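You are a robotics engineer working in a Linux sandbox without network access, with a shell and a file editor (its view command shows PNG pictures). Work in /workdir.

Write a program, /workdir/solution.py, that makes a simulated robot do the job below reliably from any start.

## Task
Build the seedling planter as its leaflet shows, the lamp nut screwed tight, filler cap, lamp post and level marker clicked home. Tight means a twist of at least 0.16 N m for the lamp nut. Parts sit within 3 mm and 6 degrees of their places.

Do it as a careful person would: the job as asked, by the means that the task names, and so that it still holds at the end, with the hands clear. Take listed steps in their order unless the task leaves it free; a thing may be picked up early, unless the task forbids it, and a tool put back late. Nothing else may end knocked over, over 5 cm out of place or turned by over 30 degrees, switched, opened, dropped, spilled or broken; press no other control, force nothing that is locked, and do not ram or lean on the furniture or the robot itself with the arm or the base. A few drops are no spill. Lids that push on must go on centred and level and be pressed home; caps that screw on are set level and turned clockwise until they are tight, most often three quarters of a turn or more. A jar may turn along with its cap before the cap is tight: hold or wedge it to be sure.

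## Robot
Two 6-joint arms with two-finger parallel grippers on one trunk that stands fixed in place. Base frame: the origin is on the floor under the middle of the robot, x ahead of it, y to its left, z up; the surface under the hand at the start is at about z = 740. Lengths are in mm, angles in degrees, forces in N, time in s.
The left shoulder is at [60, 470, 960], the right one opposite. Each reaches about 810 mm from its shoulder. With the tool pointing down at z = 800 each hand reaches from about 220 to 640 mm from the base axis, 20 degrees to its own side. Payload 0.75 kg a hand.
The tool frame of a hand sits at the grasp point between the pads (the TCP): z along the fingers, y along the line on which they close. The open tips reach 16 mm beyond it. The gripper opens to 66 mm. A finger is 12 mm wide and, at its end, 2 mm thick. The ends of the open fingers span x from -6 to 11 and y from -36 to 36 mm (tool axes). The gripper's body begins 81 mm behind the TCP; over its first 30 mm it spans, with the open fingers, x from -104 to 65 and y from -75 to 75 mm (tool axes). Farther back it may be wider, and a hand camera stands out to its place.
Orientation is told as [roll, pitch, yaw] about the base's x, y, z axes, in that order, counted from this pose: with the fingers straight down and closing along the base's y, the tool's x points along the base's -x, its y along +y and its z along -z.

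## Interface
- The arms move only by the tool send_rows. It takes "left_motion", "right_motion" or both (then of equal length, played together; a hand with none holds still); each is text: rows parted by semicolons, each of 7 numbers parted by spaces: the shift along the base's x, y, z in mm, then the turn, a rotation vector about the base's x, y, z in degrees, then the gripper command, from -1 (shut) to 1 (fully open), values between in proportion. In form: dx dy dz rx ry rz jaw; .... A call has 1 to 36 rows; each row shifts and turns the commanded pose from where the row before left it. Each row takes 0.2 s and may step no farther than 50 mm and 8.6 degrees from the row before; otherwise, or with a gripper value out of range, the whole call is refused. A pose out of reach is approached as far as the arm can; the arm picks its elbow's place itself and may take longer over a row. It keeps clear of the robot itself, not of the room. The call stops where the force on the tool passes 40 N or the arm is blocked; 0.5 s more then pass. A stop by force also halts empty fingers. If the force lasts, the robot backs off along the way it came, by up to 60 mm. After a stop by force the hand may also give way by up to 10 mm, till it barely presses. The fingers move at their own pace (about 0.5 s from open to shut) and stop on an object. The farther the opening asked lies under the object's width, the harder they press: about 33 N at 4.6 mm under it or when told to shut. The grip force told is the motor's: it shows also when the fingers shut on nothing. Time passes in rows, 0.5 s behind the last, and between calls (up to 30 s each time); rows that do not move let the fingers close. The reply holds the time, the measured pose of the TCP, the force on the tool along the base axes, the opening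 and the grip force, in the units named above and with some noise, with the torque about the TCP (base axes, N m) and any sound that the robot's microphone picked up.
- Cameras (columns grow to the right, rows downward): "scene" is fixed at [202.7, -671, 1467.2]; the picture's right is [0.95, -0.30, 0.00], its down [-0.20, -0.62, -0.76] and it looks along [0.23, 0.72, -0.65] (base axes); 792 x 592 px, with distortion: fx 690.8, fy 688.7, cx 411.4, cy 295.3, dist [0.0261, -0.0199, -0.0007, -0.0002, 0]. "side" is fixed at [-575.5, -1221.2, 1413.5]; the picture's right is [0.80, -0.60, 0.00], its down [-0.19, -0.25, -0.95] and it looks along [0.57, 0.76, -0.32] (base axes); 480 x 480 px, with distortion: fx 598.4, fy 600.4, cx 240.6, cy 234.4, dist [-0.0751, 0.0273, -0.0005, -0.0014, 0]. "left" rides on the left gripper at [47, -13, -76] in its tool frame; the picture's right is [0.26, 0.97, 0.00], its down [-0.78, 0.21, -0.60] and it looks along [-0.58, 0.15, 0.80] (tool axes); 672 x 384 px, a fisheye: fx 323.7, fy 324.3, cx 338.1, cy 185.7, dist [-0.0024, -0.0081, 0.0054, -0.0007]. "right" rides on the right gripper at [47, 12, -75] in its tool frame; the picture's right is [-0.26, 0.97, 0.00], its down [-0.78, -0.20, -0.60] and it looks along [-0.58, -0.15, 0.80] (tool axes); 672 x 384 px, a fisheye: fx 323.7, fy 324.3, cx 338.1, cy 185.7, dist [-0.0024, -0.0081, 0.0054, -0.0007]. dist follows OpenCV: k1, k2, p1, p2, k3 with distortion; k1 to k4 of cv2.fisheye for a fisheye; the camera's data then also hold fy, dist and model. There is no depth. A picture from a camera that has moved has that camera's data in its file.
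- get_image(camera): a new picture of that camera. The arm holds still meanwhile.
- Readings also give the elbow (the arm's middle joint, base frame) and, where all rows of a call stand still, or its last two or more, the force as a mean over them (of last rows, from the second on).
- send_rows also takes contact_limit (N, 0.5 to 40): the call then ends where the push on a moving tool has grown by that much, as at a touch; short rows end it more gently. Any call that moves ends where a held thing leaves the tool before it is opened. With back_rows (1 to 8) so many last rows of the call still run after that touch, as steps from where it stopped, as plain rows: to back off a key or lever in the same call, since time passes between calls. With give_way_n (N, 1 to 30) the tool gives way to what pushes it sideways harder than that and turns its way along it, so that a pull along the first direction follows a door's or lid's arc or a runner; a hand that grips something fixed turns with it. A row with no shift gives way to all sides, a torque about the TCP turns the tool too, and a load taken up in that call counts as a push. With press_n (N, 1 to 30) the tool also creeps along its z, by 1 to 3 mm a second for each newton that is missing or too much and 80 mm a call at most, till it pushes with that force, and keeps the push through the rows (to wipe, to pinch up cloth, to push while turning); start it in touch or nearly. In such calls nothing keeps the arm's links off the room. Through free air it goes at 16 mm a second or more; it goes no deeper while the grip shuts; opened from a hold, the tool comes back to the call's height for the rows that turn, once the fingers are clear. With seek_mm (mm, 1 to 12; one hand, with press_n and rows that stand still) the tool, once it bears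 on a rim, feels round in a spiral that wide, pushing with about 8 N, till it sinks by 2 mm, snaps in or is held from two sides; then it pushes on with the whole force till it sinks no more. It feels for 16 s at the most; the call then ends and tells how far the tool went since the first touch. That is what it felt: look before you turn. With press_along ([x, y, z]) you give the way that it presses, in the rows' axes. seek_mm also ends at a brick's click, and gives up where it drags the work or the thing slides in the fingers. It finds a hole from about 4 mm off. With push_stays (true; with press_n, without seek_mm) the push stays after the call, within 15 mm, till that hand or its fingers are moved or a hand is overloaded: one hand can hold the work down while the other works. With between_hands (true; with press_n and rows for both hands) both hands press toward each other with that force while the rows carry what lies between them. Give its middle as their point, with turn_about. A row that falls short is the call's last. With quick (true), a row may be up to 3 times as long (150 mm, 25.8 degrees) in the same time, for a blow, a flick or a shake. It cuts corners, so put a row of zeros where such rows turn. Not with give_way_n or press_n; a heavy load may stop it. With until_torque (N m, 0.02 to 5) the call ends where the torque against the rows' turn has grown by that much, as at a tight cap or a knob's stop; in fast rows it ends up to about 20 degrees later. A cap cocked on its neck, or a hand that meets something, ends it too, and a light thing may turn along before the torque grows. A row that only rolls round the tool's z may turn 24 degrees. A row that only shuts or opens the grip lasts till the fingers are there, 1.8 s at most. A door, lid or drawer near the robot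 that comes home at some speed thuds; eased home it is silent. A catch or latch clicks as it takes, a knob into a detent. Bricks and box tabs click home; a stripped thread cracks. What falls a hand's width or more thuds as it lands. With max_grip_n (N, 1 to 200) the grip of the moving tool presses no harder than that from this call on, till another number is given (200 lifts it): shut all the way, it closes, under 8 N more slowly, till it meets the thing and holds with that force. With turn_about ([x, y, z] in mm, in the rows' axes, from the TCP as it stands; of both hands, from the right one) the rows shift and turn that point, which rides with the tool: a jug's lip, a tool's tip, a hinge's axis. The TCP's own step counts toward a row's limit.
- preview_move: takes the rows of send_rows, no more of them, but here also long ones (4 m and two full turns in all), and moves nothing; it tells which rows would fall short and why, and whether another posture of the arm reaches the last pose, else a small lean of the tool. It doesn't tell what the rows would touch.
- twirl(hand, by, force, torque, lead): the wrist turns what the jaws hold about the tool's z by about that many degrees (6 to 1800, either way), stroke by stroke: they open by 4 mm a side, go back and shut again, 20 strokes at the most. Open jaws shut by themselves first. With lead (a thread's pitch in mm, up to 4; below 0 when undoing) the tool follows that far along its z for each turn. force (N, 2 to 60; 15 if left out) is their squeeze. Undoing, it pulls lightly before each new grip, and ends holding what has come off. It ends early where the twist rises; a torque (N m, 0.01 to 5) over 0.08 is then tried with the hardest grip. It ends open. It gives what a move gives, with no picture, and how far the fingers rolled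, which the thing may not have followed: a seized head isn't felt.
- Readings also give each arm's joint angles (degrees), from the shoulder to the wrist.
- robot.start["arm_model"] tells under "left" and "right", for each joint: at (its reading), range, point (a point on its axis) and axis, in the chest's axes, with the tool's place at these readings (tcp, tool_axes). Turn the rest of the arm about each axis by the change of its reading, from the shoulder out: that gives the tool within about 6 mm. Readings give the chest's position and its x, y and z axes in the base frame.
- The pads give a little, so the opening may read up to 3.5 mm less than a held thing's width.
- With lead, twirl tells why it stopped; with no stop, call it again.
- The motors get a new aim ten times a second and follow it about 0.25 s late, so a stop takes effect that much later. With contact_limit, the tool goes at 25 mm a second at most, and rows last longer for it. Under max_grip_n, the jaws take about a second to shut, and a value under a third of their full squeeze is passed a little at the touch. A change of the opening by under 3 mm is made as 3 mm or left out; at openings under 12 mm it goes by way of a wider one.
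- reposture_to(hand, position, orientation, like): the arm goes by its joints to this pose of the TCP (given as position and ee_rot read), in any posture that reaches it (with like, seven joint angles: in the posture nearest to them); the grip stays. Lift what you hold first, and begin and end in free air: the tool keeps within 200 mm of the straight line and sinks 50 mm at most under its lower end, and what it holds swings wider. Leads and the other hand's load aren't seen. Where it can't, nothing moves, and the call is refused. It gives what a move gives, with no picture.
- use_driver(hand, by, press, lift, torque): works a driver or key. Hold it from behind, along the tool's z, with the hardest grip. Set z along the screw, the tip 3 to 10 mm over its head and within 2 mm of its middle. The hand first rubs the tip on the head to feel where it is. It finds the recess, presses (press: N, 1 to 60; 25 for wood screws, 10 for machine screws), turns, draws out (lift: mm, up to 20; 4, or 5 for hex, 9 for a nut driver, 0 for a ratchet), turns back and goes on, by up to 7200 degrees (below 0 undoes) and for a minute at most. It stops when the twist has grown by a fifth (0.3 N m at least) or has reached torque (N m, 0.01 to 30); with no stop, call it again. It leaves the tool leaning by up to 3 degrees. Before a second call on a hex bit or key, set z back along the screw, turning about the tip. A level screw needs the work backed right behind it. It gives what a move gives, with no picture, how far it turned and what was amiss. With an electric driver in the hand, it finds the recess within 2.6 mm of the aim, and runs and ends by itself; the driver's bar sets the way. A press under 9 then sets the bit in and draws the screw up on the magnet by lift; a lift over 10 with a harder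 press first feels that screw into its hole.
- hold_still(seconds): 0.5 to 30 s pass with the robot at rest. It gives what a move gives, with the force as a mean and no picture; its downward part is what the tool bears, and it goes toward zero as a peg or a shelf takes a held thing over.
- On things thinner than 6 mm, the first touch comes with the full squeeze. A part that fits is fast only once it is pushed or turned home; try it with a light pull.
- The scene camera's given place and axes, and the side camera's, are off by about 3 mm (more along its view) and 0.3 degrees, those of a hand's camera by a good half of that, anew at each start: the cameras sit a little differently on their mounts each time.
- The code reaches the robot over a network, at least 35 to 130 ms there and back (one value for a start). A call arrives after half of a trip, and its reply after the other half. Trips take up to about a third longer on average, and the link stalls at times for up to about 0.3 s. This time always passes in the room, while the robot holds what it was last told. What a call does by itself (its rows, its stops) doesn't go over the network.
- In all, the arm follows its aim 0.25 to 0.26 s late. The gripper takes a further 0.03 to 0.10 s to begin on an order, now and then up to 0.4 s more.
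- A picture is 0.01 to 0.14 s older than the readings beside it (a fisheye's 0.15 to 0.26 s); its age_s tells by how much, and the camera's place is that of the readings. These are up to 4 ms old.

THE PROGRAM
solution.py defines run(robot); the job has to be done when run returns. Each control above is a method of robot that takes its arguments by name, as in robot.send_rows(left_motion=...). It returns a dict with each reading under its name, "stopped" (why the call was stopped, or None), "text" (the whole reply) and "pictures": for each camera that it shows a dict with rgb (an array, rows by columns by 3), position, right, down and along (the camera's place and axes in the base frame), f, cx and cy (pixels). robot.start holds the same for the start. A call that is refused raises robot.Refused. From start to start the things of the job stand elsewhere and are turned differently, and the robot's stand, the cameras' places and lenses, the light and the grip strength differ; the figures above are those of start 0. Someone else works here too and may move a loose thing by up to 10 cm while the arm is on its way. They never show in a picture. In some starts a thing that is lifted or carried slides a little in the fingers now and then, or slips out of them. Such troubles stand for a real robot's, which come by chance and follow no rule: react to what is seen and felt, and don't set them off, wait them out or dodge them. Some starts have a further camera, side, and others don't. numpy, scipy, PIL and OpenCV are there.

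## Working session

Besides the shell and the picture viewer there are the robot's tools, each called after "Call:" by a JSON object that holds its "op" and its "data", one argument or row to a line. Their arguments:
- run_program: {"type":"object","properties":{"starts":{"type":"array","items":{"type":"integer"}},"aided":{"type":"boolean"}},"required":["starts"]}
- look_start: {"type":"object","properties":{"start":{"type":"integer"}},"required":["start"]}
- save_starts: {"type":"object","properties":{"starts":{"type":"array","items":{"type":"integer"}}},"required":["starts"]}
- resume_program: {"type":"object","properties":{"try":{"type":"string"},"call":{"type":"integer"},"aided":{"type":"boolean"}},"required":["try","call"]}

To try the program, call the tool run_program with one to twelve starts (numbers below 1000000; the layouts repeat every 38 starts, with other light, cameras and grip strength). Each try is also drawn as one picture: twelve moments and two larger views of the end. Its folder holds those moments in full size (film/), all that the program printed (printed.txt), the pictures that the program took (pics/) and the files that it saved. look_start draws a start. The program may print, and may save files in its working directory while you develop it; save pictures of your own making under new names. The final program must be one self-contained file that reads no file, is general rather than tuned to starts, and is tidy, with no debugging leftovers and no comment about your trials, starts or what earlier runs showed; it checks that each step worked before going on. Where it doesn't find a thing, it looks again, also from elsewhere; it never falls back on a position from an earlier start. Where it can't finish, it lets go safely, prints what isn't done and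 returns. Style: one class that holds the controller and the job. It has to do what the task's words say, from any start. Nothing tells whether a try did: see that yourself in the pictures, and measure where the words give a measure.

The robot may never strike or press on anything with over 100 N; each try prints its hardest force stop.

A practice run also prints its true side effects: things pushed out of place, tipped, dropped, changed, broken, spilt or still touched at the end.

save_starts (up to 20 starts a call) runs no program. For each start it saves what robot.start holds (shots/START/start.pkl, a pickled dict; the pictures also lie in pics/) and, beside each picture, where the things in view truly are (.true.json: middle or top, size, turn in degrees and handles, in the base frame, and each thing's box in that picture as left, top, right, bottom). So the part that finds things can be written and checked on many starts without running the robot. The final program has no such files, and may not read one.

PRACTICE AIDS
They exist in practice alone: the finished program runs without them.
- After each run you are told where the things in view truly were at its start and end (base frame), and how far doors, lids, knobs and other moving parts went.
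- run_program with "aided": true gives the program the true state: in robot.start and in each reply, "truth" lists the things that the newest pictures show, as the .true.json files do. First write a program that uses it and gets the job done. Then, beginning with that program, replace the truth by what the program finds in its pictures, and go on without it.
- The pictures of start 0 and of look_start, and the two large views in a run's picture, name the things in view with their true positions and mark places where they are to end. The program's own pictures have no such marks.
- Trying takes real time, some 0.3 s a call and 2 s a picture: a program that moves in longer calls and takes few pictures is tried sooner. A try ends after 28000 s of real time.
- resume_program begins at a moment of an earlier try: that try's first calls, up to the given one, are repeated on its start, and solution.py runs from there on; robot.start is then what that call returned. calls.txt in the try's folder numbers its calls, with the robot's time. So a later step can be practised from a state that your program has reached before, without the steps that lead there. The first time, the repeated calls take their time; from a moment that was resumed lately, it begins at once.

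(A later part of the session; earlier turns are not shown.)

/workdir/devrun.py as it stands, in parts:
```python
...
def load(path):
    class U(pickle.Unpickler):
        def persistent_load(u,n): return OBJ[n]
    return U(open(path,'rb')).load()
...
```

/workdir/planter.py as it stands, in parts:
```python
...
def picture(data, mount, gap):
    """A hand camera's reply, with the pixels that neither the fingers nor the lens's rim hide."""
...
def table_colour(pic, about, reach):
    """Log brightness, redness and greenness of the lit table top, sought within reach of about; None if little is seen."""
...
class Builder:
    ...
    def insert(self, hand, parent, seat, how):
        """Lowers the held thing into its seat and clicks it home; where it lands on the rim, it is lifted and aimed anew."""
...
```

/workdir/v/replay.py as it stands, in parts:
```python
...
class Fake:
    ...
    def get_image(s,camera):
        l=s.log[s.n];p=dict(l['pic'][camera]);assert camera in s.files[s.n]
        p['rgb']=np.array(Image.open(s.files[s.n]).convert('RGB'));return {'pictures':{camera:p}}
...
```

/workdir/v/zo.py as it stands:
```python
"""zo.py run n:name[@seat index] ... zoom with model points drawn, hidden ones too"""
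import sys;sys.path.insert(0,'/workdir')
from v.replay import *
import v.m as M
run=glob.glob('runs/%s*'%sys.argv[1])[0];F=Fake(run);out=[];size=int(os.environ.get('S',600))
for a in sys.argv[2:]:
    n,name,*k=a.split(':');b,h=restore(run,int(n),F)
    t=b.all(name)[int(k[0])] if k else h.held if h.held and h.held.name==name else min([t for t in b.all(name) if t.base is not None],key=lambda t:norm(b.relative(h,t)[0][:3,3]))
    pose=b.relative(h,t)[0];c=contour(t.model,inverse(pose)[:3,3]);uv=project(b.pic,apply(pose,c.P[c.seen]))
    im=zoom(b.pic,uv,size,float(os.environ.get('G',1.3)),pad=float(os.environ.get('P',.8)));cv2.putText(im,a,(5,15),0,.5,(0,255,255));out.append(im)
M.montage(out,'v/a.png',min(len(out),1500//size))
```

View /workdir/v/a.png

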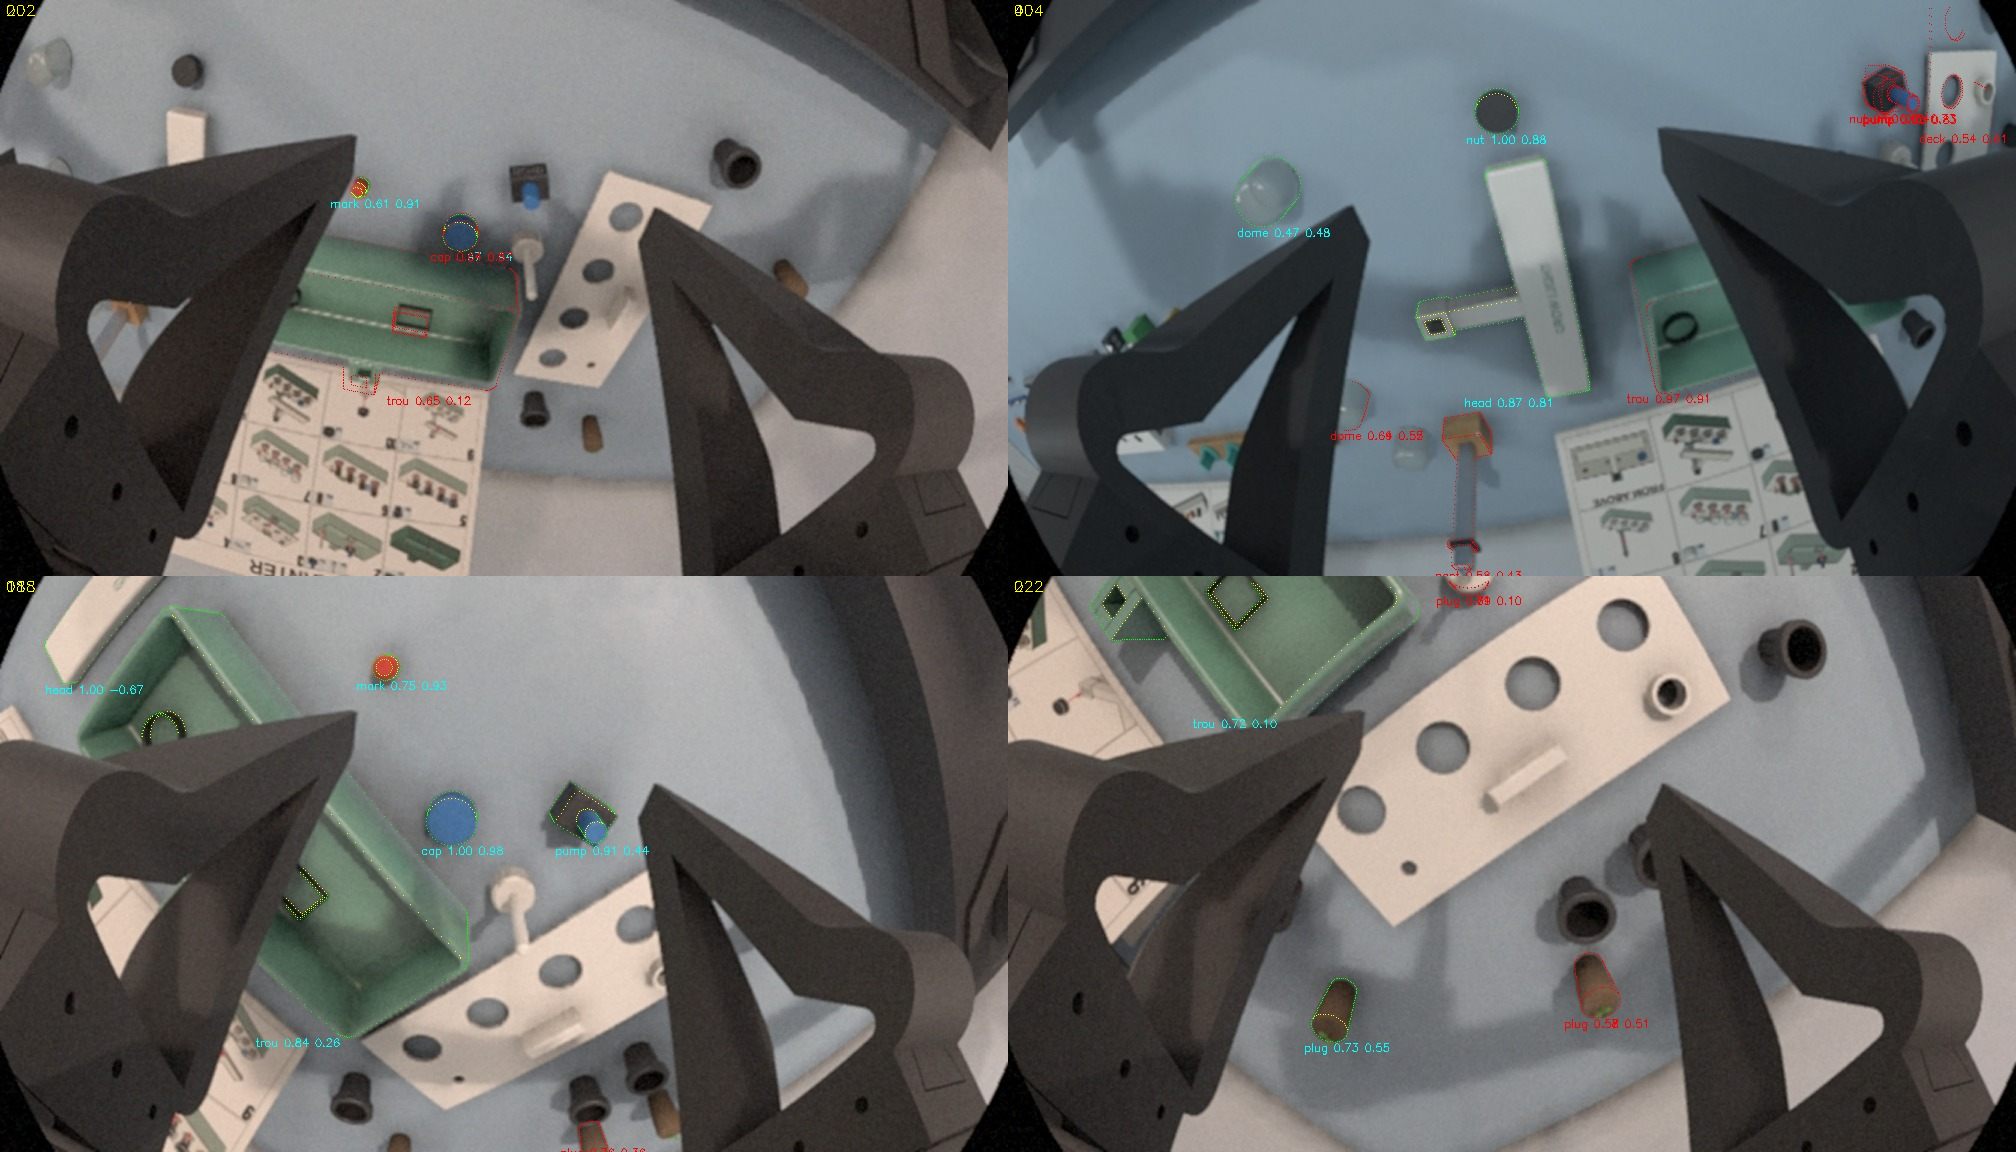

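```bash
cd /workdir && cat > v/t43.py <<'E'
"""table tint in the first pictures: histogram peak over a wide range vs what the code took"""
import sys;sys.path.insert(0,'/workdir')
from v.replay import *
rows=[]
def one(tag,data,name):
    pic=picture(data,MOUNTS[name],66.)
    tint=np.log(cv2.GaussianBlur(pic.rgb,(0,0),1.5)[pic.free][::3])@TO_TINT.T
    t=tint[tint[:,0]>3.9];c,b=np.histogram(t[:,1],110,(-.8,.3));c=np.convolve(c,np.ones(5),'same');pk=b[c.argmax()]+.005
    near=t[abs(t[:,1]-pk)<.04];m=np.median(near[near[:,0]>=np.median(near[:,0])],0)
    c2=c.copy();c2[abs(b[:-1]-pk)<.09]=0
    got=table_colour(pic,np.array([4.8,-.32,.03]),.22)
    rows.append((m[1],'%s %s peak %s n %d second %.2f n %d | got %s'%(tag,name[0],m.round(3),c.max(),b[c2.argmax()]-pk,c2.max(),None if got is None else got.round(3)),m,c2.max()/c.max()))
for d in sorted(glob.glob('shots/*')):
    s=pickle.load(open(d+'/start.pkl','rb'))
    for name in MOUNTS: one(d,s['pictures'][name],name)
for run in sorted(glob.glob('runs/03[2-9]_*')):
    F=Fake(run)
    for n,name in ((2,'left'),(4,'right')):
        F.n=n
        try: one(run,F.get_image(name)['pictures'][name],name)
        except Exception as e: pass
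rows.sort(key=lambda r:r[0]);M=np.array([r[2] for r in rows])
for r in rows[:3]+rows[-7:]: print(r[1])
print(len(rows),M.mean(0),M.std(0),M.min(0),M.max(0),'second/first max',max(r[3] for r in rows))
E
python v/t43.py
```

```text
shots/7 l peak [ 4.93 -0.39  0.05] n 22023 second 0.30 n 7459 | got [ 4.93 -0.39  0.05]
shots/15 r peak [ 4.92 -0.38  0.05] n 27432 second 0.28 n 6756 | got [ 4.92 -0.38  0.05]
runs/035_start61 r peak [ 4.78 -0.38  0.05] n 28355 second 0.31 n 5598 | got [ 4.78 -0.38  0.05]
runs/035_start49 r peak [ 4.78 -0.19  0.04] n 28868 second 0.29 n 5883 | got [ 4.78 -0.19  0.04]
runs/036_start54 r peak [ 4.93 -0.19  0.04] n 29168 second 0.29 n 6739 | got [ 4.93 -0.19  0.04]
shots/17 l peak [ 4.87 -0.19  0.03] n 22706 second 0.29 n 6665 | got [ 4.88 -0.19  0.03]
shots/15 l peak [ 4.82 -0.19  0.02] n 26324 second 0.31 n 6209 | got [ 4.83 -0.19  0.02]
runs/036_start54 l peak [ 4.74 -0.16  0.05] n 25046 second 0.30 n 5635 | got [ 4.75 -0.16  0.05]
shots/5 r peak [ 4.91 -0.13  0.01] n 31080 second 0.29 n 5065 | got [ 4.91 -0.13  0.01]
runs/036_start48 l peak [ 4.91 -0.03  0.  ] n 22842 second 0.16 n 5822 | got None
136 [ 4.83 -0.27  0.03] [0.11 0.05 0.01] [ 4.52 -0.39  0.  ] [ 5.1  -0.03  0.06] second/first max 0.6955189023500219
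```

```bash
cd /workdir && G=1.3 P=0.9 S=480 python v/zo.py 036_start51 406:dome 410:dome 412:dome && cp v/a.png v/b.png && G=1.3 P=0.9 S=480 python v/zo.py 036_start54 440:dome 444:dome 446:dome && python - <<'E'
import cv2,numpy as np
cv2.imwrite('/workdir/v/a.png',np.vstack([cv2.imread('/workdir/v/b.png'),cv2.imread('/workdir/v/a.png')]))
E
```

```text
(no output)
```

View /workdir/v/a.png

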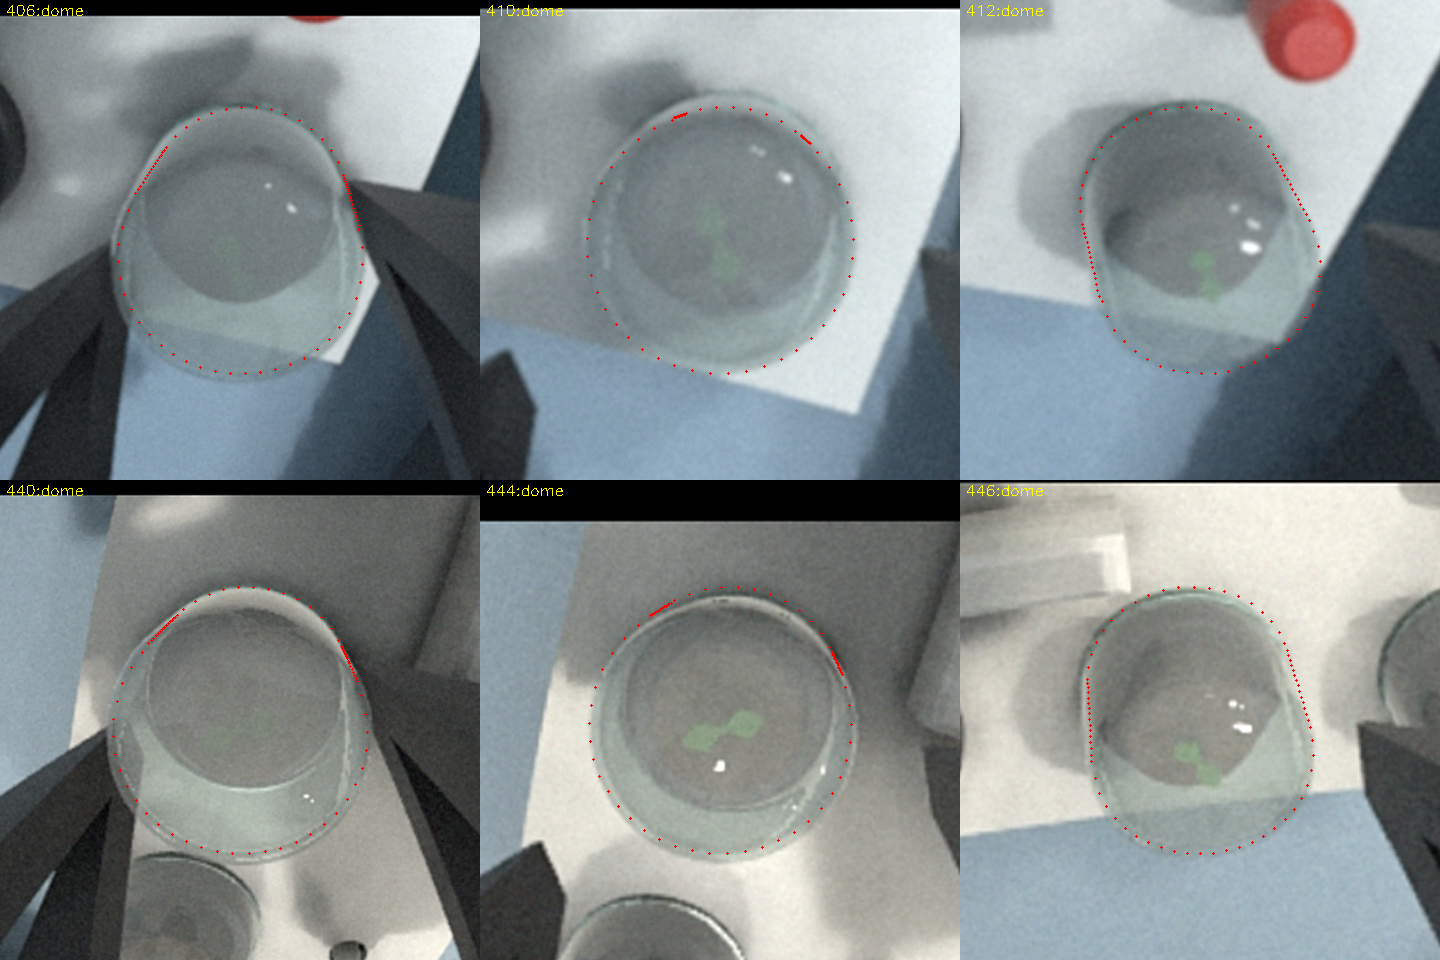

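```bash
cd /workdir && grep -v "  drive" runs/036_start42/printed.txt | awk '/PICK marker/{f=1} f' | head -24 | cut -c1-220; echo; grep -v "  drive" runs/036_start45/printed.txt | head -48 | cut -c1-260
```

```text
#71 PICK marker (467.6,-109.1,740.2 y-0.0 l0.0) right cost 0.0 tilt 0 [ 42.  56. -32.   0.  68.  28.]
#74  look r marker[0.92/0.97/48] d=[ 0.6  1.2  0.1  0.   0.  -0. ]
#79  grip 0 gap 0.0 F 25.6
#80  grip 34 gap 34.0 F 0.1
Trouble: the marker was missed.
#83  look r !marker[] d=[0. 0. 0. 0. 0. 0.]
#85  look r marker[0.77/0.87/44] d=[ 32.6  82.8   8.   68.5  69.8 -68.5] +marker(501,-25)[0.77/0.87/44]
Trouble: the marker has been moved.
#85 PICK trough (584.3,38.7,739.9 y-86.0 l0.2) right cost 2.2 tilt 20 [ 39.  64. -53. -12.  66.  40.]
#87  look r trough[0.94/0.83/150] d=[ 0.1 -0.2  0.  -0.   0.   0.1]
#94  grip 0 gap 5.8 F 33.1
#97  grip 30 gap 29.8 F 0.1
#100  look r trough[0.99/0.88/230] d=[ 0.4 -2.2 -0.1 -0.   0.   0.5] LOST marker(501,-25)[0.06/-0.00/34]
#102  look r !marker[] d=[ 0. -0. -0. -0. -0.  0.]
#104  look r !marker[] d=[-0.  -0.2 -0.2  0.  -0.   0. ]
#106  look r !marker[] d=[ 0.  -0.1 -0.1 -0.  -0.   0. ]
#109  look l !marker[] d=[-0.  0.  0.  0.  0. -0.]
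#112  look r !marker[] d=[ 0. -0. -0.  0. -0.  0.]
#115  look l !marker[0.54/0.56/46] d=[-0.   1.4  1.3  1.2  0.   0. ]
#118  look r !marker[] d=[0. 0. 0. 0. 0. 0.]
#120  look r !marker[] d=[0. 0. 0. 0. 0. 0.]
#122  look r !marker[] d=[0. 0. 0. 0. 0. 0.]
#125  look l !marker[] d=[0. 0. 0. 0. 0. 0.]
#128  look r !marker[] d=[0. 0. 0. 0. 0. 0.]

#0 CHECKPOINT survey  t=0 real 0
#2  look l  +deck(514,311)[0.98/0.93/346] +pump(373,131)[0.98/0.86/99] +pot(310,301)[1.00/0.93/66] +plug(359,487)[0.68/0.87/90] +plug(317,428)[0.63/0.91/90] +cap(412,9)[0.91/0.92/58] +marker(411,-75)[0.75/0.94/48]
#4  look r  +head(519,-255)[0.98/0.95/201] +post(714,-307)[0.84/0.50/196] +dome(470,-367)[0.78/0.55/58] +float(482,71)[0.91/0.88/112] +nut(458,-209)[1.00/0.86/58]
#7  look r  +trough(579,63)[0.97/0.93/264] LOST pump(374,131)[0.00/-0.00/95] +dome(559,-416)[0.49/0.61/74] +dome(580,-336)[0.46/0.56/65]
#9  look r  +pump(419,127)[0.99/0.81/67]
#11  look r  +dome(789,-394)[0.65/0.78/74]
#13  look r 
#15  look r 
#18  look l  +pot(665,416)[1.00/0.94/63] +pot(561,400)[1.00/0.84/84] +pot(487,401)[0.90/0.82/82] +plug(738,342)[0.69/0.94/90] LOST cap(450,2)[0.02/-0.00/43]
#20  look l  LOST trough(582,64)[0.04/0.03/260] +plug(504,475)[0.85/0.93/71]
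#22  look l 
#24  look l 
#26  look l 
#26 CHECKPOINT find_all  t=43 real 68
#28  look l trough[0.86/0.88/274] d=[ 11.6 -69.4  -0.   -0.   -0.1   4.2] +trough(511,59)[0.86/0.88/274]
#30  look l cap[0.91/0.96/58] d=[-68.4  -2.5   0.   -0.   -0.    0. ] +cap(381,-2)[0.91/0.96/58]
#32 CHECKPOINT fetch_trough  t=53 real 83
#32 PICK pump (350.7,124.0,740.0 y96.9 l0.0) left cost 0.0 tilt 0 [-48.  38.   1.  -0.  49. -60.]
#34  look l pump[1.00/0.86/97] d=[ 0.1  0.3  0.1  0.  -0.   1. ]
#39  grip 0 gap 33.0 F 25.7
#41  look l pump[0.92/0.87/78] d=[ 0.   0.1  1.2 -0.3  0.2  0.1]
#41 SET DOWN pump (262.0,160.0,740.0 y96.9 l0.0)
#43  look l pump[] d=[0.8 0.1 0.5 0.1 0.  0.1]
#45  grip 51 gap 51.0 F 0.0
#46 PICK float (414.8,64.8,740.1 y0.0 l0.0) left cost 0.2 tilt 10 [-50.  45. -15.   7.  50. 136.]
#48  look l float[0.95/0.78/73] d=[-0.7 -0.1  0.1  0.   0.  -0. ]
#54  grip 0 gap 6.7 F 26.0
#56  look l float[0.85/0.16/39] d=[-2.1 -0.1  0.8 -0.3  1.1  0.1]
#56 SET DOWN float (262.0,-100.0,740.0 y-30.0 l0.0)
#58  look l float[] d=[ 0.4 -0.3  0.2 -0.1  0.  -0.1]
#60  grip 25 gap 24.6 F 0.1
#61 PICK cap (380.7,-1.3,740.3 y0.0 l0.0) right cost 0.0 tilt 0 [ 59.  56. -32.  -2.  69.  29.]
#64  look r !cap[0.00/-0.00/58] d=[-0. -0. -0.  0.  0.  0.] LOST cap(381,-1)[0.00/-0.00/58]
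Trouble: the cap is not where it was.
#66  look r cap[0.97/0.92/58] d=[68.3  1.9 -0.  -0.  -0.  -0. ] +cap(449,1)[0.97/0.92/58]
Trouble: the cap has been moved.
#66 PICK cap (448.9,0.6,740.0 y0.0 l0.0) left cost 0.7 tilt 10 [-50.  63. -46.   4.  62. 154.]
#69  look l cap[1.00/0.72/58] d=[-68.8  -1.9  -0.    0.   -0.   -0. ] LOST pump(333,163)[0.00/-0.00/81] LOST pot(309,303)[0.00/-0.00/30] LOST marker(440,-83)[0.12/0.00/48]
Trouble: the cap has been moved.
#69 PICK cap (380.2,-1.3,740.0 y-0.0 l0.0) left cost 0.1 tilt 0 [-54.  60. -42.  -0.  69. 151.]
#71  look l !cap[0.12/0.07/58] d=[ 0.1 -0.  -0.  -0.  -0.   0. ] +pump(262,159)[1.00/0.78/95] LOST cap(380,-1)[0.12/0.07/58]
Trouble: the cap is not where it was.
#73  look l cap[0.84/0.81/58] d=[-1.6  1.4  0.   0.   0.   0. ] +cap(379,0)[0.84/0.81/58] +marker(372,-84)[0.71/0.92/48]
Trouble: the cap has been moved.
#73 PICK cap (378.7,0.1,740.0 y0.0 l0.0) right cost 0.0 tilt 0 [  60.   54.  -29.   -2.   68. -121.]
#76  look r !cap[0.02/-0.00/58] d=[-0. -0. -0.  0.  0.  0.] LOST cap(379,0)[0.02/-0.00/58] LOST marker(372,-84)[0.02/-0.00/48]
Trouble: the cap is not where it was.
Not done: fetch the trough, fit the pump, fit the float, fit the deck, fit the marker, fit the cap, fit the pot, fit the pot, fit the pot, fit the pot, fit the plug, fit the plug, fit the plug, fit the plug, fit the dome, fit the dome, fit the dome, fit the do
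```

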